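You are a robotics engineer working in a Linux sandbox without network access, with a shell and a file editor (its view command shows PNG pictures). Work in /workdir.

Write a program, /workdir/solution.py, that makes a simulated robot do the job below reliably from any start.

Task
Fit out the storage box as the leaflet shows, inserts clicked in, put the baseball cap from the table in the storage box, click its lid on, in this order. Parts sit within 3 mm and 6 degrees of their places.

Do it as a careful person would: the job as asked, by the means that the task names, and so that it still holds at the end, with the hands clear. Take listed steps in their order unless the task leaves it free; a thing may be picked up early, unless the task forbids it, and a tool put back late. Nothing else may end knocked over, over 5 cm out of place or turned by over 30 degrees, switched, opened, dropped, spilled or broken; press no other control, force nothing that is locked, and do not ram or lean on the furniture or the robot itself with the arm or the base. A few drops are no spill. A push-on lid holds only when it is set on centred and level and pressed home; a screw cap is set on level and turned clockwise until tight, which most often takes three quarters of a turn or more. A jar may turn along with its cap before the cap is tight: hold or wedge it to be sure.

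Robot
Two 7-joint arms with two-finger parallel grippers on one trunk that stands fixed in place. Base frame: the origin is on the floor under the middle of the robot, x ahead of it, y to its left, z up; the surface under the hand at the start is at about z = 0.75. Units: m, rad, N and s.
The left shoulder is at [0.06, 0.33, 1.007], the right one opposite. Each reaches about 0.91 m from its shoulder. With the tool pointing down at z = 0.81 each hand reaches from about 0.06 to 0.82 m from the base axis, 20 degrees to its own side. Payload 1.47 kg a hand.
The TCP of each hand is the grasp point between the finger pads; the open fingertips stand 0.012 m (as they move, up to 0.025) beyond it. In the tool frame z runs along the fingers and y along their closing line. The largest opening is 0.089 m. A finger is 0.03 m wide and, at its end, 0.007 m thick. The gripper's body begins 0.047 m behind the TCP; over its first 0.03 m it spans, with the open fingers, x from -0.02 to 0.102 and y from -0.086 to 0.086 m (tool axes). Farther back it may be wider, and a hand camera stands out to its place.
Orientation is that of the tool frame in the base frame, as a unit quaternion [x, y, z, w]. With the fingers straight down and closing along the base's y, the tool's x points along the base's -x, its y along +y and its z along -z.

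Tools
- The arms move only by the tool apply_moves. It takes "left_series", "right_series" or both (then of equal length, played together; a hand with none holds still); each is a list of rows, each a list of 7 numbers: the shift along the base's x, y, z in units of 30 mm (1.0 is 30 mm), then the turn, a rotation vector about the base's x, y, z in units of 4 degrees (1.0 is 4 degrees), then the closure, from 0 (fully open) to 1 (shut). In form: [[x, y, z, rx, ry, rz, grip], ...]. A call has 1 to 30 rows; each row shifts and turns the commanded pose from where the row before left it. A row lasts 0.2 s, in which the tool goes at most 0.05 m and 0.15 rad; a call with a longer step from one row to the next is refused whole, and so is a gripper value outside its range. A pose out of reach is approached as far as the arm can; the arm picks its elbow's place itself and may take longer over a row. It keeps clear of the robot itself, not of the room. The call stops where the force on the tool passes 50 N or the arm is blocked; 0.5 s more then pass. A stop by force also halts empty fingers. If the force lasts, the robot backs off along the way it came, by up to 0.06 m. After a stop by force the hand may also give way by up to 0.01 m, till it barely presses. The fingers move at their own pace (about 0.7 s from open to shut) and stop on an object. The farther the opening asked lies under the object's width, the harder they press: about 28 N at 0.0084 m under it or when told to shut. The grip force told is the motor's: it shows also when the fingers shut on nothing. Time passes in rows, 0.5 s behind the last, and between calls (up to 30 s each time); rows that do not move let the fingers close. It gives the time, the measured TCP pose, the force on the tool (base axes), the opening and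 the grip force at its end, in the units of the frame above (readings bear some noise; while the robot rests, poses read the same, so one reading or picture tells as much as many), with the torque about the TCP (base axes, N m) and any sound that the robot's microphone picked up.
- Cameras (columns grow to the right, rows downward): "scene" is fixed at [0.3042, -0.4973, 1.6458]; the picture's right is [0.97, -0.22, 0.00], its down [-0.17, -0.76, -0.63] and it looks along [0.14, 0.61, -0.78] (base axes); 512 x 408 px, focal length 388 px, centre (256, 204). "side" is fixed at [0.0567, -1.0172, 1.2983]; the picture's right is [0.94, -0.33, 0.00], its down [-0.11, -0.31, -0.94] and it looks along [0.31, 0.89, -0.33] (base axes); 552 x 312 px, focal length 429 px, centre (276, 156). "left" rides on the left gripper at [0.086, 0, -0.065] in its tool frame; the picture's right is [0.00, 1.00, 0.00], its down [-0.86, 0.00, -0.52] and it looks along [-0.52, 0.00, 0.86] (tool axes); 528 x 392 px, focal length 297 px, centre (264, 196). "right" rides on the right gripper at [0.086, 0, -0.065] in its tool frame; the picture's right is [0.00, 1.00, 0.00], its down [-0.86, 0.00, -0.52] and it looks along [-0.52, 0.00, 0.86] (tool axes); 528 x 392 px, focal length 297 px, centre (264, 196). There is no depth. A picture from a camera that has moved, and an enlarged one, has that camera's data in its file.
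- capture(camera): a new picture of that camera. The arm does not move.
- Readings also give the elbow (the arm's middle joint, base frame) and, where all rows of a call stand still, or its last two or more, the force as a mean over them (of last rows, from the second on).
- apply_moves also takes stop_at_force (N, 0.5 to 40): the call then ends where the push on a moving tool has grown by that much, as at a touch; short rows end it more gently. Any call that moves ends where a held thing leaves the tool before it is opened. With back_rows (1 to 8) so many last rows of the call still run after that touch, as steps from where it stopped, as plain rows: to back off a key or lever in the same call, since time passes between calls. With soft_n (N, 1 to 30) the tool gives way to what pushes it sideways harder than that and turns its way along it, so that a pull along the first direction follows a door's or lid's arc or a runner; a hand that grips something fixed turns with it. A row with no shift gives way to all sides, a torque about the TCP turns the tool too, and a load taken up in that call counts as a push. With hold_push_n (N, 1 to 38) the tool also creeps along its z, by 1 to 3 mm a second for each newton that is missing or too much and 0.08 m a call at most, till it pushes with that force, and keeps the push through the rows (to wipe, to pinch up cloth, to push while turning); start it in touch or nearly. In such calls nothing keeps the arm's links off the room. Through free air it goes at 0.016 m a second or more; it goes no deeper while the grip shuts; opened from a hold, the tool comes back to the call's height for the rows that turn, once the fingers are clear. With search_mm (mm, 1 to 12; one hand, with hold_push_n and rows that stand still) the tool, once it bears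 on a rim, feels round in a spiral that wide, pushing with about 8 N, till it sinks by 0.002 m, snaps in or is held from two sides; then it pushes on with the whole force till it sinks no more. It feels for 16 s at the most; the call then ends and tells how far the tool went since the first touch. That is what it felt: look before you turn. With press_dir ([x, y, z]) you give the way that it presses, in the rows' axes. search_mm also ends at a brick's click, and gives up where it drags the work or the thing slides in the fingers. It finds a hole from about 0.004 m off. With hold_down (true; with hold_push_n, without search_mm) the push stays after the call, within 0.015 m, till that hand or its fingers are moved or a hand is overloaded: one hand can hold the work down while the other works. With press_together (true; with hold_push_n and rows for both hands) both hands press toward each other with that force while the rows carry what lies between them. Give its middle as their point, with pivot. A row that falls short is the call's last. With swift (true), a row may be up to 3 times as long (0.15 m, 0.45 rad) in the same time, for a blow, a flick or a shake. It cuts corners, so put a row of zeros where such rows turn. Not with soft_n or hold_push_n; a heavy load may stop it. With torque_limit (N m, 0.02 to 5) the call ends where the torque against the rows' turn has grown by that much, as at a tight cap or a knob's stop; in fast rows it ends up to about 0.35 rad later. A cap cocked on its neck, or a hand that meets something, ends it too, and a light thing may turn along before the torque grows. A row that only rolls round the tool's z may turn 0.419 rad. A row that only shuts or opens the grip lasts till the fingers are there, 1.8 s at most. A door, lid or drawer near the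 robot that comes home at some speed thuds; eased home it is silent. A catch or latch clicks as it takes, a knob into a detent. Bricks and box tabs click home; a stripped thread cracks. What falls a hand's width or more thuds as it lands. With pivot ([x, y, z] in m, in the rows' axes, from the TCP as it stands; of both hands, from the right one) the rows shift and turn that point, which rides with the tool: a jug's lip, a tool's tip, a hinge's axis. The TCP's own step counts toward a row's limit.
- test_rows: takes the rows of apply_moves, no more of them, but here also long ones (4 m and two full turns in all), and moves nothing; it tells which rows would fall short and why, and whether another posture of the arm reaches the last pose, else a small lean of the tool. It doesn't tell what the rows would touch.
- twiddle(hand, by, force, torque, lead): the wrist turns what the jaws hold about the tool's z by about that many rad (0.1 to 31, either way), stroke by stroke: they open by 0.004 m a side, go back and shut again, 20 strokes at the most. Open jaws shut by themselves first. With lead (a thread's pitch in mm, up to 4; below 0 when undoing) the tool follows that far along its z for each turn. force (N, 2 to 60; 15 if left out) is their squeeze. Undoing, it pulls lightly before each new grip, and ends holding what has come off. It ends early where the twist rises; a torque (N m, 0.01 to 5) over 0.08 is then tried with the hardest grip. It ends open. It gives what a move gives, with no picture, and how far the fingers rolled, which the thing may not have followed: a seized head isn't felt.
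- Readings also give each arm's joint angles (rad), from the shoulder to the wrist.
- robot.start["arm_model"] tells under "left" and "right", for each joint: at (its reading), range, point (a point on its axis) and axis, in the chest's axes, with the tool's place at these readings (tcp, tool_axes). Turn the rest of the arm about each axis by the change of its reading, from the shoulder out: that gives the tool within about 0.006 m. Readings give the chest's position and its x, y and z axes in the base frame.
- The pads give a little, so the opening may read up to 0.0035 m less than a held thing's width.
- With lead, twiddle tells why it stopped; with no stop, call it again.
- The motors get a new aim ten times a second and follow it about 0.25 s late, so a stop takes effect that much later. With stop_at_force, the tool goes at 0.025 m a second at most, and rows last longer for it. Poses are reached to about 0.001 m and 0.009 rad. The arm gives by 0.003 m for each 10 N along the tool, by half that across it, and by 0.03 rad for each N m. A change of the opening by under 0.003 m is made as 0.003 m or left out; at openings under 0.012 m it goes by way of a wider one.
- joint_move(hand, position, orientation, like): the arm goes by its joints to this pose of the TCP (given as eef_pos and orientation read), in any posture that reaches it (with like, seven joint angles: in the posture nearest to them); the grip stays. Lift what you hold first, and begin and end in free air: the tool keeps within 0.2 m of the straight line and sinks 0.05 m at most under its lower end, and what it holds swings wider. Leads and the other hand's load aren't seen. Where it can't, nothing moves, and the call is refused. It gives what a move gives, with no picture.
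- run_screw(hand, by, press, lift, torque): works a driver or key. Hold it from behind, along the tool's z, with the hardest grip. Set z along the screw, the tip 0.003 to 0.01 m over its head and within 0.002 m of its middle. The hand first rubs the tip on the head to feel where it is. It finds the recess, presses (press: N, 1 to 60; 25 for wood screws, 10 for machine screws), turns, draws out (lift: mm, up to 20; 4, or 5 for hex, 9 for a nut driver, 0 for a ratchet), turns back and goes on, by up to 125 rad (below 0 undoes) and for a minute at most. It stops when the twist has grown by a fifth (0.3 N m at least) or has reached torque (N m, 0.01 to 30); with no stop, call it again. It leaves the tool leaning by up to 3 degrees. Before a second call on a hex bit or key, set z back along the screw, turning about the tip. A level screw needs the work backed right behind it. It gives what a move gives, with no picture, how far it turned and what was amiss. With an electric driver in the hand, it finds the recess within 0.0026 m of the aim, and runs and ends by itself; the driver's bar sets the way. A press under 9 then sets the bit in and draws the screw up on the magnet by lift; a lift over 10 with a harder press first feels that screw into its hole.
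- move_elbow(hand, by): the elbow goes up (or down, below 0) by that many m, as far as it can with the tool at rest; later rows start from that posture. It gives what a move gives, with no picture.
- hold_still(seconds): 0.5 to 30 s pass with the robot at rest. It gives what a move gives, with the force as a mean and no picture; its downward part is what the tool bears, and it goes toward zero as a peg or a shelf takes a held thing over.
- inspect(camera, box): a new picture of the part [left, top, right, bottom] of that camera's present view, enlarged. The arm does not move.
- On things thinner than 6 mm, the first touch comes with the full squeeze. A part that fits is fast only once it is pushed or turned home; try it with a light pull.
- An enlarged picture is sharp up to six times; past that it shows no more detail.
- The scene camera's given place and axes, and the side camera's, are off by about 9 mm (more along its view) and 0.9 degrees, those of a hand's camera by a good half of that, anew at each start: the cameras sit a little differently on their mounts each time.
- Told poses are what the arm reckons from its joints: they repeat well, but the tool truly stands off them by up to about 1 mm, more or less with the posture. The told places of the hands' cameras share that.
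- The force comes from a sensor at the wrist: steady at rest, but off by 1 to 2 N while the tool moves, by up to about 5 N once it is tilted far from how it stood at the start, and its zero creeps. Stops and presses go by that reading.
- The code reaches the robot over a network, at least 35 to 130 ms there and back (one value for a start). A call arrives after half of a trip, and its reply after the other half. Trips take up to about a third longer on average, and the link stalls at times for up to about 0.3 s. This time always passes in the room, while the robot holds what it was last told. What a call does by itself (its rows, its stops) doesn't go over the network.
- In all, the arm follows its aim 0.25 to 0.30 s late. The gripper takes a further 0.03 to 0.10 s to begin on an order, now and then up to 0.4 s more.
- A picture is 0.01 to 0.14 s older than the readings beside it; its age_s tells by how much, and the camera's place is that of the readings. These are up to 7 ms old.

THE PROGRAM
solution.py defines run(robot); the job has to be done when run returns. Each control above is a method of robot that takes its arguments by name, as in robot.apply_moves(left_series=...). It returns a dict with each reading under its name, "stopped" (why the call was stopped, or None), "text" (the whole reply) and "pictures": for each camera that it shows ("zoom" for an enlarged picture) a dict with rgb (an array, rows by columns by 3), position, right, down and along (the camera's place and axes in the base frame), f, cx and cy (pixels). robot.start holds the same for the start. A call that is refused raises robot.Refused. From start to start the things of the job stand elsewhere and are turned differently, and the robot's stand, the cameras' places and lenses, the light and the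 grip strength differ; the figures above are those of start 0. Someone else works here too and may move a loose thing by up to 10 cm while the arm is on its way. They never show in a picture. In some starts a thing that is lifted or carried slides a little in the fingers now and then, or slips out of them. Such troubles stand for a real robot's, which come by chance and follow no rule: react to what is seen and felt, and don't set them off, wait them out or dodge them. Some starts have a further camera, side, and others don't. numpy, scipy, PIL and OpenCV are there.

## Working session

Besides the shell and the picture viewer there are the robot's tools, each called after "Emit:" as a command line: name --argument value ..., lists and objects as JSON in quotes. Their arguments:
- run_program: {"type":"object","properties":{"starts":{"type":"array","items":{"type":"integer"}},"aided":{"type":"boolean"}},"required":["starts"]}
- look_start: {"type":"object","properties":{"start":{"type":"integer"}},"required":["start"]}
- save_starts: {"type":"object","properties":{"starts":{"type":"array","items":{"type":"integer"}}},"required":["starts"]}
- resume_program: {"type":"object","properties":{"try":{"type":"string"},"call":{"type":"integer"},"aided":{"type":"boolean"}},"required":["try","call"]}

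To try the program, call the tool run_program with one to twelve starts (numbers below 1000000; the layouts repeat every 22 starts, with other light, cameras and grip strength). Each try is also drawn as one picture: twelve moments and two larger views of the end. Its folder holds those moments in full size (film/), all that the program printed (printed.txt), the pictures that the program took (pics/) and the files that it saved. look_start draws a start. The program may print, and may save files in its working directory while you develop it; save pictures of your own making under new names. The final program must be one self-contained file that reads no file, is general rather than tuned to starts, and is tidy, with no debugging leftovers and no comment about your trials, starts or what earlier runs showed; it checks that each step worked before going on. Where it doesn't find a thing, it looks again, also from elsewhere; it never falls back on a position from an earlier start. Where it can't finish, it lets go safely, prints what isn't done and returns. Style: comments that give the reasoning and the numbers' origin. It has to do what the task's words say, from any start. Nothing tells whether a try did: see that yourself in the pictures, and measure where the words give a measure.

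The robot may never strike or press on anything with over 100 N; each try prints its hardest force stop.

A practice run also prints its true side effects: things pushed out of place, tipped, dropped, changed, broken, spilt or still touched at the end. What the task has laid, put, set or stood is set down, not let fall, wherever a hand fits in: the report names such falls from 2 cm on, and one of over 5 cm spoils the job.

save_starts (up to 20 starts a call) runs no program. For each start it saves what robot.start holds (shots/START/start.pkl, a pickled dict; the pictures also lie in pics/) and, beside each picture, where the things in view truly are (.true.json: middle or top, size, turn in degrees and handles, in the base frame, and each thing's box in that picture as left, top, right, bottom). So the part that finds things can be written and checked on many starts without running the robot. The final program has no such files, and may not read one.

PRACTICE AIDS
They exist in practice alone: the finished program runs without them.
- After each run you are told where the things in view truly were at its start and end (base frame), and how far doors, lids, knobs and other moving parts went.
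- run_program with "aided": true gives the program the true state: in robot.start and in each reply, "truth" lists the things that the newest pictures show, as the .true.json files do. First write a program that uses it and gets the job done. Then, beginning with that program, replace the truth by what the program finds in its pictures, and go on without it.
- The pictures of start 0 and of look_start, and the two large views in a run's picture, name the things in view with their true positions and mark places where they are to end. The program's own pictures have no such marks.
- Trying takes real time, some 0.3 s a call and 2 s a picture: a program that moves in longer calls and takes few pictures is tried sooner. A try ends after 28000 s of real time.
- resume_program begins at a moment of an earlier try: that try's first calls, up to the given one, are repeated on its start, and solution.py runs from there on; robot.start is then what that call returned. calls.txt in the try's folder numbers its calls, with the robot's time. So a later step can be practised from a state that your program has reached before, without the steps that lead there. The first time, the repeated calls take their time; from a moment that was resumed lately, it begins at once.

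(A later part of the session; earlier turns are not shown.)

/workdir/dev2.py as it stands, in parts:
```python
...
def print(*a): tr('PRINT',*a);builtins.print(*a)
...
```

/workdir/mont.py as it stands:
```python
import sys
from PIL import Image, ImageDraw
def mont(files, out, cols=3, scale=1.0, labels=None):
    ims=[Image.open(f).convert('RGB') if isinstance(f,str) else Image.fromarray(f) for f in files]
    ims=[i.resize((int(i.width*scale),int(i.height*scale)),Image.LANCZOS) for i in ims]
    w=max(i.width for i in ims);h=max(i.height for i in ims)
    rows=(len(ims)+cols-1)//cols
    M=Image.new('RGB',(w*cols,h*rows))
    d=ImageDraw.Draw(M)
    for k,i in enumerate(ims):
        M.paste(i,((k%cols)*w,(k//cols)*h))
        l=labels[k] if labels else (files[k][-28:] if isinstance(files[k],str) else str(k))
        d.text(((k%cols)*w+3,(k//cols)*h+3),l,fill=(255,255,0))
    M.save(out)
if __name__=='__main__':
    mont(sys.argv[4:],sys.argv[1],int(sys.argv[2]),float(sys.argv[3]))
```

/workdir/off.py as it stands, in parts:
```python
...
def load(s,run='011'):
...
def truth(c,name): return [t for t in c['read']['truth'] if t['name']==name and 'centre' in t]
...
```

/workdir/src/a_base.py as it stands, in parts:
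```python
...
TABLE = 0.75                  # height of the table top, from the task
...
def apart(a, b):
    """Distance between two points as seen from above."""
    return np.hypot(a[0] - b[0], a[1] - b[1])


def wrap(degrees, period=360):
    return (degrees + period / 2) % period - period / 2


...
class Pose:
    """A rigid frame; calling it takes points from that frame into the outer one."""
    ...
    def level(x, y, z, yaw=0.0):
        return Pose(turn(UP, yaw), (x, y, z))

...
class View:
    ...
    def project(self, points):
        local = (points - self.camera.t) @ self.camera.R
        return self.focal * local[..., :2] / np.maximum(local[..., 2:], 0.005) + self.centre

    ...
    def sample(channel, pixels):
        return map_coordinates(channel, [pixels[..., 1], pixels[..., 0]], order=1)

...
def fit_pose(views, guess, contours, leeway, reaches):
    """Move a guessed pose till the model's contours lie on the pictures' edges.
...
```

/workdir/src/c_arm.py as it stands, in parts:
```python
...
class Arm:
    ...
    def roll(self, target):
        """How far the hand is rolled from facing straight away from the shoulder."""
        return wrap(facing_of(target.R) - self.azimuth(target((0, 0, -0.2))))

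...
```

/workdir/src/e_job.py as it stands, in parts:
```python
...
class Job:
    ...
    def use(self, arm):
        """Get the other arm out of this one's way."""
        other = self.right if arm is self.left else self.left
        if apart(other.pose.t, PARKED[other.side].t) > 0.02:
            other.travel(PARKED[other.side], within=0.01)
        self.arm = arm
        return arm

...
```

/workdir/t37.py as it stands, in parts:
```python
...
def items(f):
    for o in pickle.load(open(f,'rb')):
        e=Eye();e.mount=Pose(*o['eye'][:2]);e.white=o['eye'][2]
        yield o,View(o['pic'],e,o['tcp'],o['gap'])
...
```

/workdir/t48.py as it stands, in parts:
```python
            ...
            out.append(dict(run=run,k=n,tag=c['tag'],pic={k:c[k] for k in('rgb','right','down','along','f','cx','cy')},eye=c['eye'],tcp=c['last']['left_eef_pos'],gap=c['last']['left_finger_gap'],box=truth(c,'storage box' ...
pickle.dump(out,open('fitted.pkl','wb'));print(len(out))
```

View /workdir/v/a.png

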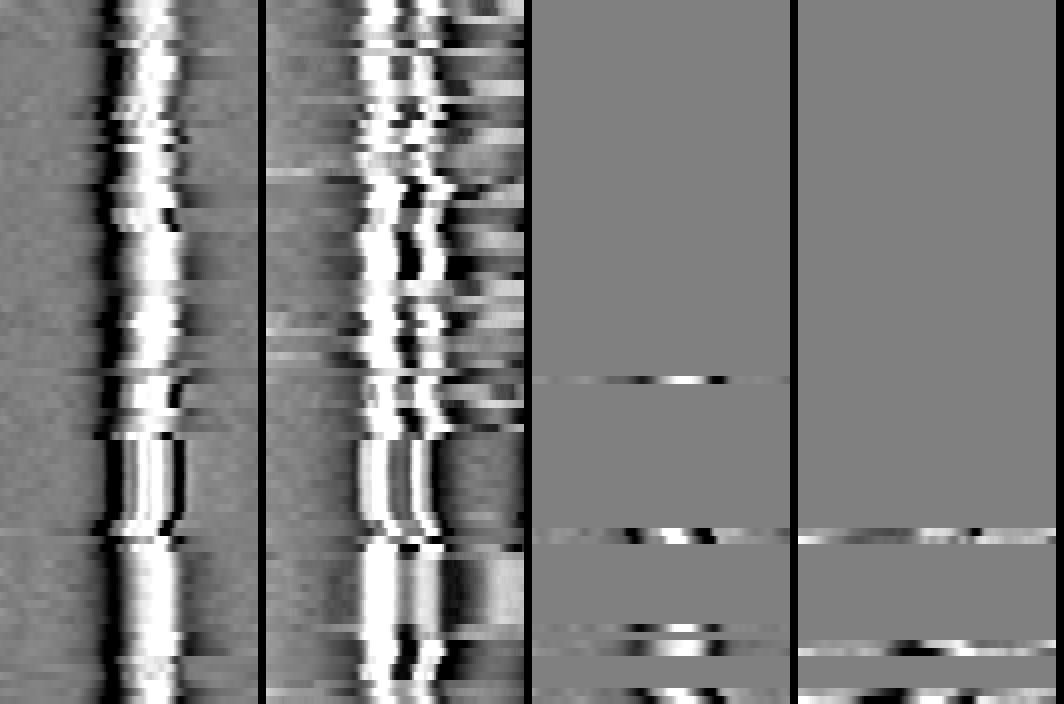

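```bash
cd /workdir && cat > t51.py <<'E'
from off import *
out=[]
for f in sorted(glob.glob('runs/0[34][701]_*/log.pkl')):
    run=f.split('/')[1]
    if run[:3] not in('037','040','041') or run=='040_start40': continue
    D=pickle.load(open(f,'rb'))['log']
    for n,c in enumerate(D):
        if c['tag']=='put_cap/look_at' and truth(c,'storage box') and truth(c,'crown support'):
            out.append(dict(run=run,k=n,tag=c['tag'],pic={k:c[k] for k in('rgb','right','down','along','f','cx','cy')},eye=c['eye'],tcp=c['last']['left_eef_pos'],gap=c['last']['left_finger_gap'],box=truth(c,'storage box')[0],sup=truth(c,'crown support')[0]))
pickle.dump(out,open('capped.pkl','wb'));print(len(out))
from t37 import items
rows=[];u=np.arange(-.016,.01601,.00025);ims=[]
for o,v in items('capped.pkl'):
    p=Pose.level(*o['box']['centre'][:2],TABLE,o['box']['yaw'])
    log=np.log(v.grey+10);pr=[]
    for ax,sg,half,run in((0,-1,.1072,.12),(0,1,.1072,.12),(1,-1,.1744,.055),(1,1,.1744,.055)):
        P=np.zeros((len(u),121,3));P[...,ax]=sg*(half+u[:,None]);P[...,1-ax]=np.linspace(-run,run,121);P[...,2]=.0965
        px=v.project(p(P));g=v.sample(log,px);ok=(v.sample(v.free,px)>.99).all(0)
        d=g-gaussian_filter1d(g,14,axis=0);pr.append(np.clip(d[:,ok],-.04,.04).mean(1) if ok.sum()>10 else 0*u)
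    rows.append(pr);ims.append(v.rgb.astype('u1'))
R=np.array(rows)
im=np.hstack([np.c_[R[:,k],np.full((len(R),4),-1)] for k in range(4)])
a=cv2.cvtColor(cv2.resize(np.clip(128+im*5000,0,255).astype('u1'),None,fx=2,fy=10,interpolation=cv2.INTER_NEAREST),cv2.COLOR_GRAY2RGB)
b=np.hstack([ims[3],ims[12]]);b=np.pad(b,((0,0),(0,a.shape[1]-b.shape[1]),(0,0)))
cv2.imwrite('v/a.png',np.vstack([a,b])[...,::-1])
E
python3 t51.py
```

```text
18
```

View /workdir/v/a.png

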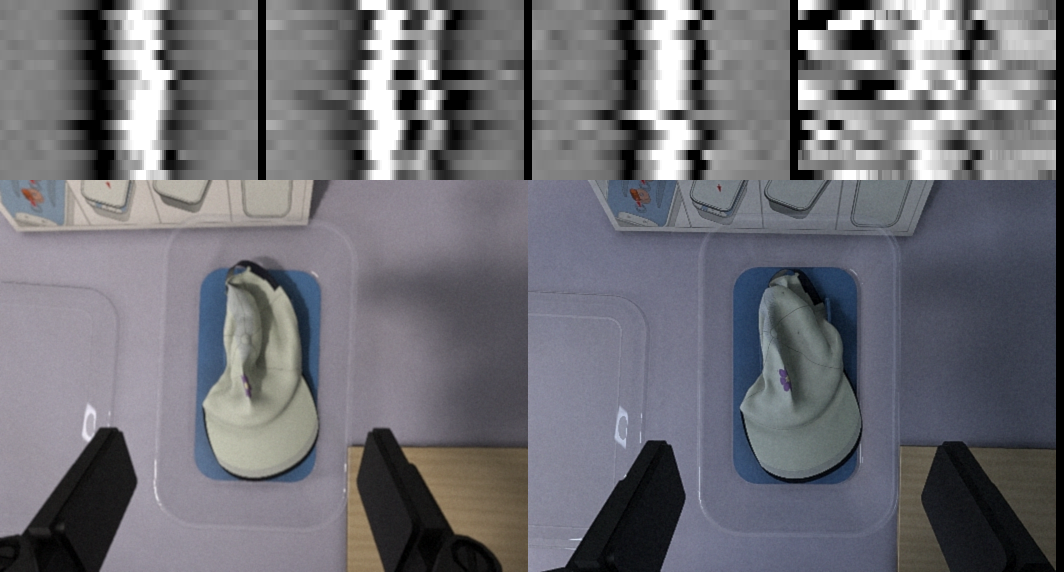

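```bash
cd /workdir && cat > t52.py <<'E'
from t37 import *
u=np.arange(-.020,.02001,.00025);D=[]
for f in('fitted.pkl','capped.pkl'):
  for o,v in items(f):
    t=o['sup'];p=Pose.level(*t['centre'][:2],.7527,t['yaw'])
    if apart(o['sup']['centre'],o['box']['centre'])>.008 or abs(wrap(t['yaw']+90))>30: continue
    p,sh,n=fit_pose([v],p,support_contours,[0.003,0.003,0.001,0.2,0.2,1],(8,4,2,2))
    if sh<.55: print('skip',o['run'],sh);continue
    p=Pose.level(*p.t,p.yaw);off=p.R.T@np.r_[np.subtract(o['box']['centre'],o['sup']['centre'])[:2],0]
    log=np.log(v.grey+10);pr=[]
    for ax,sg,half,run in((0,-1,.1072,.12),(0,1,.1072,.12),(1,-1,.1744,.055)):
        P=np.zeros((len(u),121,3));P[...,ax]=sg*(half+u[:,None]);P[...,1-ax]=np.linspace(-run,run,121);P[...,2]=.0965-.0027
        px=v.project(p(P));g=v.sample(log,px);ok=(v.sample(v.free,px[8:-8])>.99).all(0)
        d=g-gaussian_filter1d(g,14,axis=0);pr.append(np.clip(d[:,ok],-.04,.04).mean(1) if ok.sum()>10 else 0*u)
    D.append((o['run'],f[:3],off[:2],np.array(pr),p.t[2]))
pickle.dump(D,open('v/prof2.pkl','wb'))
E
python3 t52.py; cat > t53.py <<'E'
import pickle,numpy as np
from scipy.ndimage import gaussian_filter1d as G
np.set_printoptions(precision=2,suppress=True,linewidth=170)
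D=pickle.load(open('v/prof2.pkl','rb'));u=np.arange(-20,20.01,.25);s=np.arange(-6,6.01,.25)
def est(pr,f,u0):
    r=f(pr);return s[(np.interp(u0-s,u,r[0])+np.interp(u0+s,u,r[1])).argmax()]
for name,f,u0 in(('ridge',lambda p:-G(p,4,order=2),3.75),('fall',lambda p:-G(p,4,order=1),5.5),('fall6',lambda p:-G(p,6,order=1),5.5),('mix',lambda p:-G(p,5,order=1)+np.abs(np.roll(G(p,5,order=1),39,-1)),5.6),('plain',lambda p:G(p,3),3.6)):
    for k in('fit','cap'):
        e=np.array([est(d[3],f,u0)-d[2][0]*1e3 for d in D if d[1]==k]);print(name,k,len(e),'mean %.2f sd %.2f'%(e.mean(),e.std()),np.sort(e)[[0,1,2,-3,-2,-1]])
e=np.array([(-u[50:-50][G(d[3][2],4)[50:-50].argmax()]-d[2][1]*1e3,(d[4]-.7527)*1e3) for d in D if d[1]=='cap']);print(e.T,e.mean(0),e.std(0))
E
python3 t53.py
```

```text
ridge fit 88 mean 0.14 sd 0.99 [-6.7  -0.78 -0.71  1.49  1.74  2.99]
ridge cap 18 mean 0.25 sd 0.64 [-0.75 -0.5  -0.5   1.    1.22  1.5 ]
fall fit 88 mean -0.02 sd 1.18 [-5.82 -5.5  -5.    1.49  1.5   1.74]
fall cap 18 mean 0.12 sd 0.44 [-0.75 -0.5  -0.5   0.53  0.72  0.75]
fall6 fit 88 mean -0.06 sd 1.32 [-5.82 -5.5  -5.5   1.49  1.49  1.5 ]
fall6 cap 18 mean 0.07 sd 0.41 [-0.75 -0.5  -0.5   0.5   0.72  0.75]
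mix fit 88 mean 0.19 sd 0.76 [-4.95 -0.53 -0.51  1.5   1.63  1.74]
mix cap 18 mean 0.36 sd 0.42 [-0.5  -0.25 -0.    0.97  1.    1.03]
plain fit 88 mean 0.33 sd 0.58 [-0.7  -0.55 -0.53  1.47  1.53  1.99]
plain cap 18 mean -0.99 sd 2.40 [-5.75 -5.74 -5.5   0.75  0.91  1.25]
[[-2.5  -2.75 -1.48 -2.72 -1.47 -2.5  -2.5  -2.   -1.47 -1.75 -2.75 -2.75 -2.51 -2.96 -2.91 -2.25 -2.19 -1.97]
 [-1.96 -0.23 -0.41 -2.33 -1.13 -1.82 -2.02 -2.39 -0.93 -2.67 -2.55 -1.61 -1.8  -1.89 -2.87 -0.78 -1.01 -1.26]] [-2.3  -1.65] [0.49 0.76]
```

```bash
cd /workdir && cat >> t53.py <<'E'
print()
for w in(0,.04,.08,.15):
  for sg in(4,5):
    f=lambda p:-G(p,sg,order=1)+np.abs(np.roll(G(p,sg,order=1),39,-1))+w*np.roll(G(p,3),8,-1)
    e=np.array([est(d[3],f,5.6)-d[2][0]*1e3 for d in D]);print(w,sg,'mean %.2f sd %.2f'%(e.mean(),e.std()),np.sort(e)[[0,1,2,-3,-2,-1]])
import matplotlib;matplotlib.use('Agg')
E
python3 t53.py 2>&1 | tail -12 | head -9
```

```text
0 5 mean 0.22 sd 0.71 [-4.95 -0.53 -0.51  1.5   1.63  1.74]
0.04 4 mean 0.20 sd 0.74 [-5.2  -0.54 -0.53  1.5   1.63  1.74]
0.04 5 mean 0.23 sd 0.72 [-5.2  -0.53 -0.51  1.49  1.49  1.5 ]
0.08 4 mean 0.20 sd 0.72 [-5.2  -0.53 -0.51  1.49  1.49  1.5 ]
0.08 5 mean 0.27 sd 0.50 [-0.53 -0.5  -0.5   1.49  1.5   1.74]
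0.15 4 mean 0.25 sd 0.50 [-0.53 -0.51 -0.5   1.49  1.49  1.5 ]
0.15 5 mean 0.26 sd 0.51 [-0.53 -0.5  -0.5   1.38  1.49  1.74]
Traceback (most recent call last):
  File "/workdir/t53.py", line 16, in <module>
```

```bash
cd /workdir && for s in 31 39; do echo "== $s"; awk '/==== step 2/{p=1} /==== step 3/{p=0} p' runs/041_start$s/trace.txt | sed -E 's/ +/ /g' | grep -v -E '> (note_parts|look_at|search|track_support|in_hand|locate_|repose)|< (search|fetch)' | awk '/INJECT/{p=1} p' | cut -c1-190 | head -60; done
```

```text
== 31
 111 188.3 PRINT INJECT Rest [ -2. -98. 128.]
 112 189.3 . l apply 1 [0.3578 0.3092 0.8931] F [ 0.1 -0.2 0. ] g 0.0421 0.0 
 113 190.7 . l apply 4 [0.3578 0.3092 0.8931] F [ 0. -0.1 -0.1] g 0.0421 0.0 
 114 191.8 . l apply 1 [0.3578 0.3092 0.8931] F [ 0.1 -0.2 0. ] g 0.0218 0.0 
 114 191.8 PRINT fitting a brim rest: injected slip
 114 191.8 > recover
 115 193.0 . l apply 1 [0.3578 0.3092 0.8931] F [ 0.1 -0.1 0.1] g 0.0281 0.1 
 116 194.5 . l apply 4 [0.3572 0.3089 0.9599] F [ 0. -0.2 0.1] g 0.0281 0.0 
 117 195.7 . l apply 1 [0.3574 0.309 0.9599] F [0. 0.1 0.3] g 0.0889 0.0 
 117 195.7 > insert Rest [0 -0.0980]
 118 198.4 . l joint 0 [0.4156 0.3027 1.0097] F [-0.1 0.3 -0.1] g 0.0889 0.0 
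 119 199.5 . l apply 2 [0.4143 0.3025 1.0096] F [-0.2 0. 0.3] g 0.0889 0.0 
 120 199.5 PIC 18 left im rest [0.357, 0.303, 0.765] y-90.0 t0
 120 199.5 < locate_support SupportP([0.4557 0.3016 0.7509] yaw -90.2 tilt 0.4)0.00
 120 199.5 > fetch Rest
 120 199.5 > seek Rest
 121 201.3 . l joint 0 [0.3972 0.3089 0.9601] F [0. 0. 0.4] g 0.0889 0.0 
 122 203.4 . l apply 7 [0.3982 0.3089 0.9005] F [ 0.2 -0.2 0.3] g 0.0889 0.1 
 123 203.4 PIC 19 left 
 123 203.4 < note_parts [RestP([0.3563 0.3028 0.7642] yaw -89.7 tilt 0.7)0.97]
 123 203.4 < seek RestP([0.3563 0.3028 0.7642] yaw -89.7 tilt 0.7)0.97
 123 203.4 > set_aside RestP([0.3563 0.3028 0.7642] yaw -89.7 tilt 0.7)0.97 .
 123 203.4 > pick left RestP([0.3563 0.3028 0.7642] yaw -89.7 tilt 0.7)0.97 Grip(lean 25 face 195 open 0.047 seats False) .
 124 207.4 . l apply 1 [0.3982 0.3089 0.9005] F [ 0.2 -0.1 0.4] g 0.0464 0.2 
 124 207.4 > reach_down left P([0.359 0.293 0.8342] yaw 105.3 tilt 155.0) .
 125 208.6 . l apply 3 [0.3978 0.3089 0.9599] F [ 0.1 -0.1 0.3] g 0.0464 0.0 
 126 212.0 . l joint 0 [0.359 0.2931 0.9604] F [ 0.5 -0.3 0.2] g 0.0464 0.1 
 127 215.0 . l apply 12 [0.3585 0.2931 0.8339] F [0.1 0. 0.2] g 0.0464 0.0 
 128 215.0 PIC 20 left 
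 129 216.4 . l apply 3 [0.3594 0.2934 0.8192] F [0.3 0.3 0.5] g 0.0464 0.1 
 130 219.0 . l apply 10 [0.3598 0.2928 0.7839] F [ 0.5 -0.3 0.8] g 0.0464 0.0 
 131 220.1 . l apply 1 [0.3599 0.2927 0.7849] F [-0.2 0.1 3.1] g 0.032 26.0 
 132 221.7 . l apply 5 [0.3599 0.2929 0.814 ] F [ 0.3 -0.2 0.2] g 0.032 26.5 
 132 221.7 < pick P([0.0011 0. 0.0217] yaw -163.4 tilt 154.3)
 132 221.7 > set_down left Rest P([0.0011 0. 0.0217] yaw -163.4 tilt 154.3) P([0.3693 0.0073 0.7879] yaw -46.2 tilt 155.0) 0.0470 .
 132 221.7 > carry left Rest P([0.0011 0. 0.0217] yaw -163.4 tilt 154.3) P([0.3693 0.0073 0.7879] yaw -46.2 tilt 155.0) 0.0300 .
 134 227.2 . l apply 24 [0.3679 0.007 0.8175] F [-0.5 -0.1 -0.2] g 0.032 26.5 
 135 228.2 . l apply 2 [0.3694 0.0077 0.8181] F [-0.5 0. 0. ] g 0.032 26.9 
 136 229.9 . l apply 5 [0.3692 0.0075 0.7999] F [-0.2 0. 0. ] g 0.032 26.2 
 136 229.9 > touch 0.0240
 137 232.6 . l apply 17 [0.3686 0.0072 0.7877] F [ 0.2 -0.3 0.7] g 0.032 26.6 stopped in row 11 (left hand): the force on the tool changed by as much as was asked; the commanded pose now l 
 138 233.8 . l apply 3 [0.3696 0.0072 0.7875] F [-1.6 1.6 10.4] g 0.032 26.2 
 139 234.7 . l apply 1 [0.3693 0.0073 0.7875] F [-0.1 0.1 1.9] g 0.032 26.9 
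 139 234.7 < touch True
 139 234.7 > release left 0.0470
 140 235.8 . l apply 1 [0.3692 0.0073 0.7874] F [-0.1 0.1 0.1] g 0.0472 0.0 
 141 238.1 . l apply 8 [0.3698 0.0074 0.832 ] F [-0.1 0. 0. ] g 0.0472 0.0 
 142 239.3 . l apply 1 [0.3698 0.0075 0.8321] F [ 0. -0.1 0. ] g 0.0889 0.1 
 142 239.3 < set_aside True
 142 239.3 > seek Rest
 143 241.3 . l apply 7 [0.3692 0.0071 0.9601] F [-0.2 0.1 0.2] g 0.0889 0.2 
 144 244.2 . l joint 0 [0.3359 0.0001 0.9603] F [0. 0.3 0.2] g 0.0889 0.0 
 145 246.2 . l apply 7 [0.3359 0. 0.8992] F [-0.3 -0.1 0.2] g 0.0889 0.1 
 146 246.2 PIC 21 left age box [0.45, 0.327, 0.8] y-77.0 t0; support [0.452, 0.327, 0.774] y-75.0 t0; im rest [0.376, 0.001, 0.768] y134.0 t0
 146 246.2 < note_parts [RestP([0.3754 0.0015 0.7682] yaw -46.4 tilt 1.3)0.96]
 146 246.2 < seek RestP([0.3754 0.0015 0.7682] yaw -46.4 tilt 1.3)0.96
 146 246.2 > pick left RestP([0.3754 0.0015 0.7682] yaw -46.4 tilt 1.3)0.96 Grip(lean 15 face 0 open 0.048 seats True) .
 147 248.9 . l apply 1 [0.3359 0. 0.8993] F [-0.3 -0.2 0.1] g 0.0488 0.0 
 147 248.9 > reach_down left P([0.371 0.0061 0.8378] yaw -46.4 tilt 165.0) .
 148 250.5 . l apply 4 [0.3357 0.0001 0.9607] F [-0.3 0.5 0. ] g 0.0488 0.2 
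== 39
 76 121.6 PRINT INJECT Rest [ -2. -98. 56.]
 77 122.7 . l apply 1 [0.5051 0.3643 0.8198] F [0.1 0.1 0. ] g 0.042 0.0 
 78 124.1 . l apply 4 [0.5051 0.3643 0.8198] F [ 0.2 -0.1 -0.1] g 0.042 0.1 
 79 125.1 . l apply 1 [0.5051 0.3643 0.8198] F [ 0.2 0.1 -0.1] g 0.022 0.2 
 79 125.1 PRINT fitting a brim rest: injected slip
 79 125.1 > recover
 80 126.1 . l apply 1 [0.5051 0.3643 0.8198] F [ 0. -0.1 0. ] g 0.028 0.0 
 81 128.3 . l apply 8 [0.5055 0.3648 0.9604] F [-0.1 0.1 -0.5] g 0.028 0.1 
 82 129.5 . l apply 1 [0.5057 0.3649 0.96 ] F [-0.1 0.5 -0.2] g 0.0889 0.1 
 82 129.5 > insert Rest [0 -0.0980]
 83 132.3 . l joint 0 [0.5629 0.3604 1.0099] F [-0.6 0.2 -0.3] g 0.0889 0.1 
 84 133.3 . l apply 2 [0.5639 0.3608 1.01 ] F [-0.4 -0.1 0.1] g 0.0889 0.0 
 85 133.3 PIC 15 left im rest [0.506, 0.358, 0.765] y-88.0 t0
 85 133.3 < locate_support SupportP([0.6046 0.3607 0.7522] yaw -88.1 tilt 0.1)0.00
 85 133.3 > fetch Rest
 85 133.3 > seek Rest
 86 134.7 . l joint 0 [0.5046 0.3646 0.96 ] F [-0.5 0.4 -0.5] g 0.0889 0.0 
 87 136.5 . l apply 6 [0.5053 0.3637 0.9049] F [-0.5 0.6 0. ] g 0.0889 0.0 
 88 136.5 PIC 16 left 
 88 136.5 < note_parts [RestP([0.5056 0.3575 0.7641] yaw -88.2 tilt 0.4)0.97]
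 88 136.5 < seek RestP([0.5056 0.3575 0.7641] yaw -88.2 tilt 0.4)0.97
 88 136.5 > set_aside RestP([0.5056 0.3575 0.7641] yaw -88.2 tilt 0.4)0.97 .
 88 136.5 > pick left RestP([0.5056 0.3575 0.7641] yaw -88.2 tilt 0.4)0.97 Grip(lean 25 face 195 open 0.047 seats False) .
 89 141.5 . l apply 1 [0.5053 0.3638 0.9051] F [-0.6 0.5 -0.1] g 0.0476 0.0 
 89 141.5 > reach_down left P([0.5067 0.3538 0.8342] yaw 106.8 tilt 155.0) .
 90 142.7 . l apply 3 [0.505 0.3639 0.9605] F [0. 0.1 0. ] g 0.0476 0.0 
 91 146.1 . l joint 0 [0.5066 0.3529 0.9601] F [ 0.3 0.5 -0.5] g 0.0476 0.0 
 92 149.1 . l apply 12 [0.5068 0.3544 0.835 ] F [ 0. 0.3 -0.2] g 0.0476 0.1 
 93 149.1 PIC 17 left 
 94 150.4 . l apply 3 [0.5071 0.354 0.8188] F [ 0. 0.7 -0.4] g 0.0476 0.0 
 95 153.0 . l apply 10 [0.5065 0.3542 0.7846] F [ 0.1 0.5 -0.4] g 0.0476 0.1 
 96 154.2 . l apply 1 [0.5066 0.3541 0.7853] F [-0.6 1.8 1.6] g 0.0318 23.6 
 97 155.8 . l apply 5 [0.5065 0.3538 0.8146] F [ 0.3 0.4 -0.9] g 0.0318 24.0 
 97 155.8 < pick P([-0.0046 0. 0.019 ] yaw -163.5 tilt 154.6)
 97 155.8 > set_down left Rest P([-0.0046 0. 0.019 ] yaw -163.5 tilt 154.6) P([0.447 0.0025 0.7876] yaw -40.2 tilt 155.0) 0.0470 .
 97 155.8 > carry left Rest P([-0.0046 0. 0.019 ] yaw -163.5 tilt 154.6) P([0.447 0.0025 0.7876] yaw -40.2 tilt 155.0) 0.0300 .
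 99 161.3 . l apply 24 [0.4469 0.0019 0.818 ] F [-0.1 0.2 -0.4] g 0.0318 24.8 
 100 162.4 . l apply 2 [0.4464 0.0029 0.8171] F [-0.1 0.2 -0.4] g 0.0318 24.3 
 101 164.0 . l apply 5 [0.448 0.0021 0.7996] F [-0.2 0.5 -0.1] g 0.0318 24.4 
 101 164.0 > touch 0.0240
 102 166.9 . l apply 17 [0.448 0.002 0.7886] F [-0.4 1.1 0.6] g 0.0318 23.9 stopped in row 11 (left hand): the force on the tool changed by as much as was asked; the commanded pose now l 
 103 168.1 . l apply 3 [0.4482 0.0016 0.7884] F [-0.4 0.8 2.3] g 0.0318 23.9 
 104 168.9 . l apply 1 [0.4477 0.0029 0.7883] F [-0.3 0.5 0.4] g 0.0318 24.3 
 104 168.9 < touch True
 104 168.9 > release left 0.0470
 105 169.9 . l apply 1 [0.448 0.002 0.7884] F [-0.3 0.4 -0.2] g 0.0473 0.1 
 106 172.1 . l apply 8 [0.4475 0.0028 0.832 ] F [ 0.1 0.6 -0.2] g 0.0473 0.0 
 107 173.3 . l apply 1 [0.4475 0.0026 0.832 ] F [ 0.1 0.6 -0.3] g 0.0889 0.1 
 107 173.3 < set_aside True
 107 173.3 > seek Rest
 108 175.3 . l apply 7 [0.4473 0.0018 0.9612] F [-0.6 0.2 -0.4] g 0.0889 0.0 
 109 178.0 . l joint 0 [0.4095 0.0001 0.9602] F [-0.7 0.4 -0.1] g 0.0889 0.1 
 110 180.0 . l apply 7 [0.4099 0.0001 0.8995] F [-0.2 0.2 0. ] g 0.0889 0.0 
 111 180.0 PIC 18 left age box [0.599, 0.393, 0.8] y-72.0 t0; support [0.599, 0.389, 0.774] y-72.0 t0; im rest [0.452, 0.0, 0.768] y140.0 t0
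 111 180.0 < note_parts [RestP([ 0.4518 -0.0003 0.7679] yaw -40.2 tilt 0.9)0.99 RingP([ 0.409 -0.1468 0.7654] yaw -0.1 tilt 0.1)0.99 RingP([ 0.4682 -0.14 0.7653] yaw 1.4 tilt 0.1)1.00 Capsul
 111 180.0 < seek RestP([ 0.4518 -0.0003 0.7679] yaw -40.2 tilt 0.9)0.99
 111 180.0 > pick left RestP([ 0.4518 -0.0003 0.7679] yaw -40.2 tilt 0.9)0.99 Grip(lean 15 face 0 open 0.048 seats True) .
 112 182.8 . l apply 1 [ 0.4099 -0.0001 0.8998] F [-0.1 0.4 0.1] g 0.0486 0.0 
 112 182.8 > reach_down left P([0.447 0.0038 0.8378] yaw -40.2 tilt 165.0) .
 113 184.2 . l apply 4 [ 0.4092 -0.0006 0.96 ] F [-0.8 0.1 -0.3] g 0.0486 0.1 
```

```bash
cd /workdir && for s in 39 31; do echo "== $s"; awk '/==== step 10/{p=1} p' runs/041_start$s/trace.txt | sed -E 's/ +/ /g' | grep -v -E '> (note_parts|look_at|search|track_support|in_hand|locate_)|< (search|fetch)' | awk '/< bring_lid/{p=1} p' | cut -c1-250 | head -26; done
```

```text
== 39
 833 1255.3 < bring_lid_to_edge [P([0.5424 0.7019 0.75 ] yaw -90.6 tilt 0.0) P([-0.0781 -0.1522 0.0075] yaw 145.0 tilt 90.0)]
 834 1259.3 . l apply 1 [0.501 0.702 1.0104] F [ 0. 0.2 -0.3] g 0.0448 0.1 
 834 1259.3 > repose P([0.3374 0.82 0.9675] yaw 54.4 tilt 90.0) [-1.3 1.1 0.05 1.15 1.4 1.7 -0.7 ]
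 835 1261.5 . l joint 0 [0.3373 0.8201 0.9677] F [-0.7 0. -0.4] g 0.0448 0.1 
 836 1265.5 . l apply 17 [0.337 0.8199 0.786 ] F [-0.8 -0.1 -0.2] g 0.0448 0.1 
 837 1267.5 . l apply 7 [0.3379 0.8199 0.7579] F [-0.7 0. -0.7] g 0.0448 0.0 
 838 1268.4 . l apply 1 [0.3378 0.82 0.7581] F [-0.9 -0.1 -0.4] g 0.0448 0.0 
 839 1272.0 . l apply 15 [0.3914 0.7822 0.758 ] F [-0.9 -0.2 0.1] g 0.0448 0.0 
 840 1273.2 . l apply 1 [0.392 0.7815 0.7603] F [-0.1 -0.8 3.3] g 0.0123 25.8 
 841 1275.0 . l apply 6 [0.3907 0.7822 0.7884] F [-0.4 0.2 -1. ] g 0.0088 26.8 
 842 1279.6 . l apply 20 [0.3906 0.7517 0.9794] F [-0.6 -0.1 -1.7] g 0.0077 28.0 
 843 1284.8 . l apply 25 [0.3827 0.4269 0.9791] F [-0.4 0. -1.4] g 0.008 27.5 ["left hand out of reach, approached as far as the arm can: row 23 (row 23: the arm would meet the robot's body; short by 0.015 m and 0.017 rad)"]
 844 1285.7 . l apply 4 [0.3828 0.4272 0.9793] F [-0.5 0.1 -1.2] g 0.008 28.0 ["left hand out of reach, approached as far as the arm can: row 1 (row 1: the arm would meet the robot's body; short by 0.011 m and 0.017 rad)"]
 845 1286.5 . l apply 4 [0.3828 0.4272 0.9793] F [-0.6 0. -1.3] g 0.008 28.0 ["left hand out of reach, approached as far as the arm can: row 1 (row 1: the arm would meet the robot's body; short by 0.011 m and 0.017 rad)"]
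 846 1287.3 . l apply 4 [0.3828 0.4272 0.9793] F [-0.3 0. -1.4] g 0.008 27.9 ["left hand out of reach, approached as far as the arm can: row 1 (row 1: the arm would meet the robot's body; short by 0.011 m and 0.017 rad)"]
 846 1287.3 PRINT clicking the lid on: the left hand stopped 33 mm short (out of reach)
 846 1287.3 > recover
 847 1293.1 . l apply 25 [0.3895 0.7824 0.98 ] F [-0.4 0.2 -1.2] g 0.008 27.9 
 848 1299.5 . l apply 29 [0.3923 0.7824 0.7616] F [-1.9 0.4 6.1] g 0.0091 26.7 
 849 1300.6 . l apply 2 [0.3923 0.7824 0.7616] F [-0.4 1.3 11.3] g 0.0095 26.6 
 850 1301.6 . l apply 2 [0.3923 0.7824 0.7616] F [-0.6 1.1 18. ] g 0.0101 26.6 
 851 1302.6 . l apply 2 [0.3923 0.7824 0.7615] F [ 0. 1.1 25.8] g 0.0101 26.1 
 851 1302.6 > leave_lid
 852 1303.8 . l apply 1 [0.3883 0.7798 0.7461] F [-0.9 0.3 -0.2] g 0.0448 0.1 
 853 1306.8 . l apply 12 [0.3338 0.8183 0.7489] F [-0.7 0.1 -0.1] g 0.0448 0.1 
 854 1310.4 . l apply 15 [0.3346 0.8184 1.0293] F [-0.5 -0.2 0.1] g 0.0448 0.1 
== 31
 815 1284.2 < bring_lid_to_edge [P([0.4058 0.6435 0.75 ] yaw -92.3 tilt 0.0) P([-0.082 -0.149 0.0075] yaw 135.0 tilt 90.0)]
 816 1288.4 . l apply 1 [0.3642 0.6437 1.009 ] F [-0.4 -0.2 0.6] g 0.0456 0.0 
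 816 1288.4 > repose P([0.2154 0.7797 0.9675] yaw 42.7 tilt 90.0) [-1.3 1.1 0.05 1.15 1.4 1.7 -0.7 ]
 817 1291.0 . l joint 0 [0.2152 0.7794 0.9671] F [-1.4 -0.2 0.2] g 0.0456 0.0 
 818 1294.8 . l apply 16 [0.2149 0.7794 0.7875] F [-1.3 -0.1 0.4] g 0.0456 0.1 
 819 1297.1 . l apply 8 [0.2161 0.7795 0.7572] F [-1.3 -0.3 0.5] g 0.0456 0.2 
 820 1298.0 . l apply 1 [0.2161 0.7795 0.7573] F [-1.2 -0.4 0.4] g 0.0456 0.1 
 821 1301.6 . l apply 15 [0.2593 0.732 0.7575] F [-1.6 0.2 0. ] g 0.0456 0.1 
 822 1303.3 . l apply 1 [0.2603 0.7309 0.7599] F [-1.3 -1.4 5.3] g 0.0129 25.8 
 823 1305.2 . l apply 6 [0.2591 0.7323 0.7877] F [-1.5 -0.2 -0.9] g 0.0129 26.5 
 824 1309.8 . l apply 20 [0.2592 0.702 0.9789] F [-1.3 0. -0.7] g 0.0129 26.4 
 825 1315.7 . l apply 25 [0.2379 0.3739 0.9793] F [-1.3 -0.4 -0.6] g 0.0129 25.6 ["left hand out of reach, approached as far as the arm can: row 23 (row 23: the arm would meet the robot's body; short by 0.015 m and 0.017 rad)"]
 826 1316.5 . l apply 3 [0.2379 0.3742 0.9795] F [-1.4 -0.1 -0.6] g 0.0129 26.1 ["left hand out of reach, approached as far as the arm can: row 1 (row 1: the arm would meet the robot's body; short by 0.015 m and 0.017 rad)"]
 827 1317.3 . l apply 3 [0.2379 0.3742 0.9795] F [-1.3 -0.1 -0.6] g 0.0129 25.8 ["left hand out of reach, approached as far as the arm can: row 1 (row 1: the arm would meet the robot's body; short by 0.015 m and 0.017 rad)"]
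 828 1318.2 . l apply 3 [0.2379 0.3742 0.9795] F [-1.2 -0.2 -0.6] g 0.0129 25.8 ["left hand out of reach, approached as far as the arm can: row 1 (row 1: the arm would meet the robot's body; short by 0.015 m and 0.017 rad)"]
 828 1318.2 PRINT clicking the lid on: the left hand stopped 30 mm short (out of reach)
 828 1318.2 > recover
 829 1323.8 . l apply 25 [0.2589 0.7323 0.9794] F [-1.2 -0.4 -0.5] g 0.0129 26.0 
 830 1330.2 . l apply 29 [0.259 0.7315 0.7598] F [-2.7 -0.4 5.1] g 0.0125 25.8 
 831 1331.3 . l apply 2 [0.26 0.7314 0.7595] F [-3. -0.1 8.2] g 0.0125 25.7 
 831 1331.3 > leave_lid
 832 1332.9 . l apply 1 [0.2602 0.7313 0.7597] F [-1.7 -0.3 0.3] g 0.0452 0.2 
 833 1335.8 . l apply 11 [0.2159 0.7793 0.7549] F [-1.6 -0.2 0.7] g 0.0452 0.1 
 834 1339.3 . l apply 14 [0.216 0.7798 1.0303] F [-1.7 0. 0.1] g 0.0452 0.0 
 834 1339.3 > repose P([0.3928 0.3115 1.0997] yaw 0.0 tilt 148.8)
 835 1342.2 . l joint 0 [0.3922 0.3111 1.0997] F [-0.5 -0.3 0.4] g 0.0452 0.0 
```

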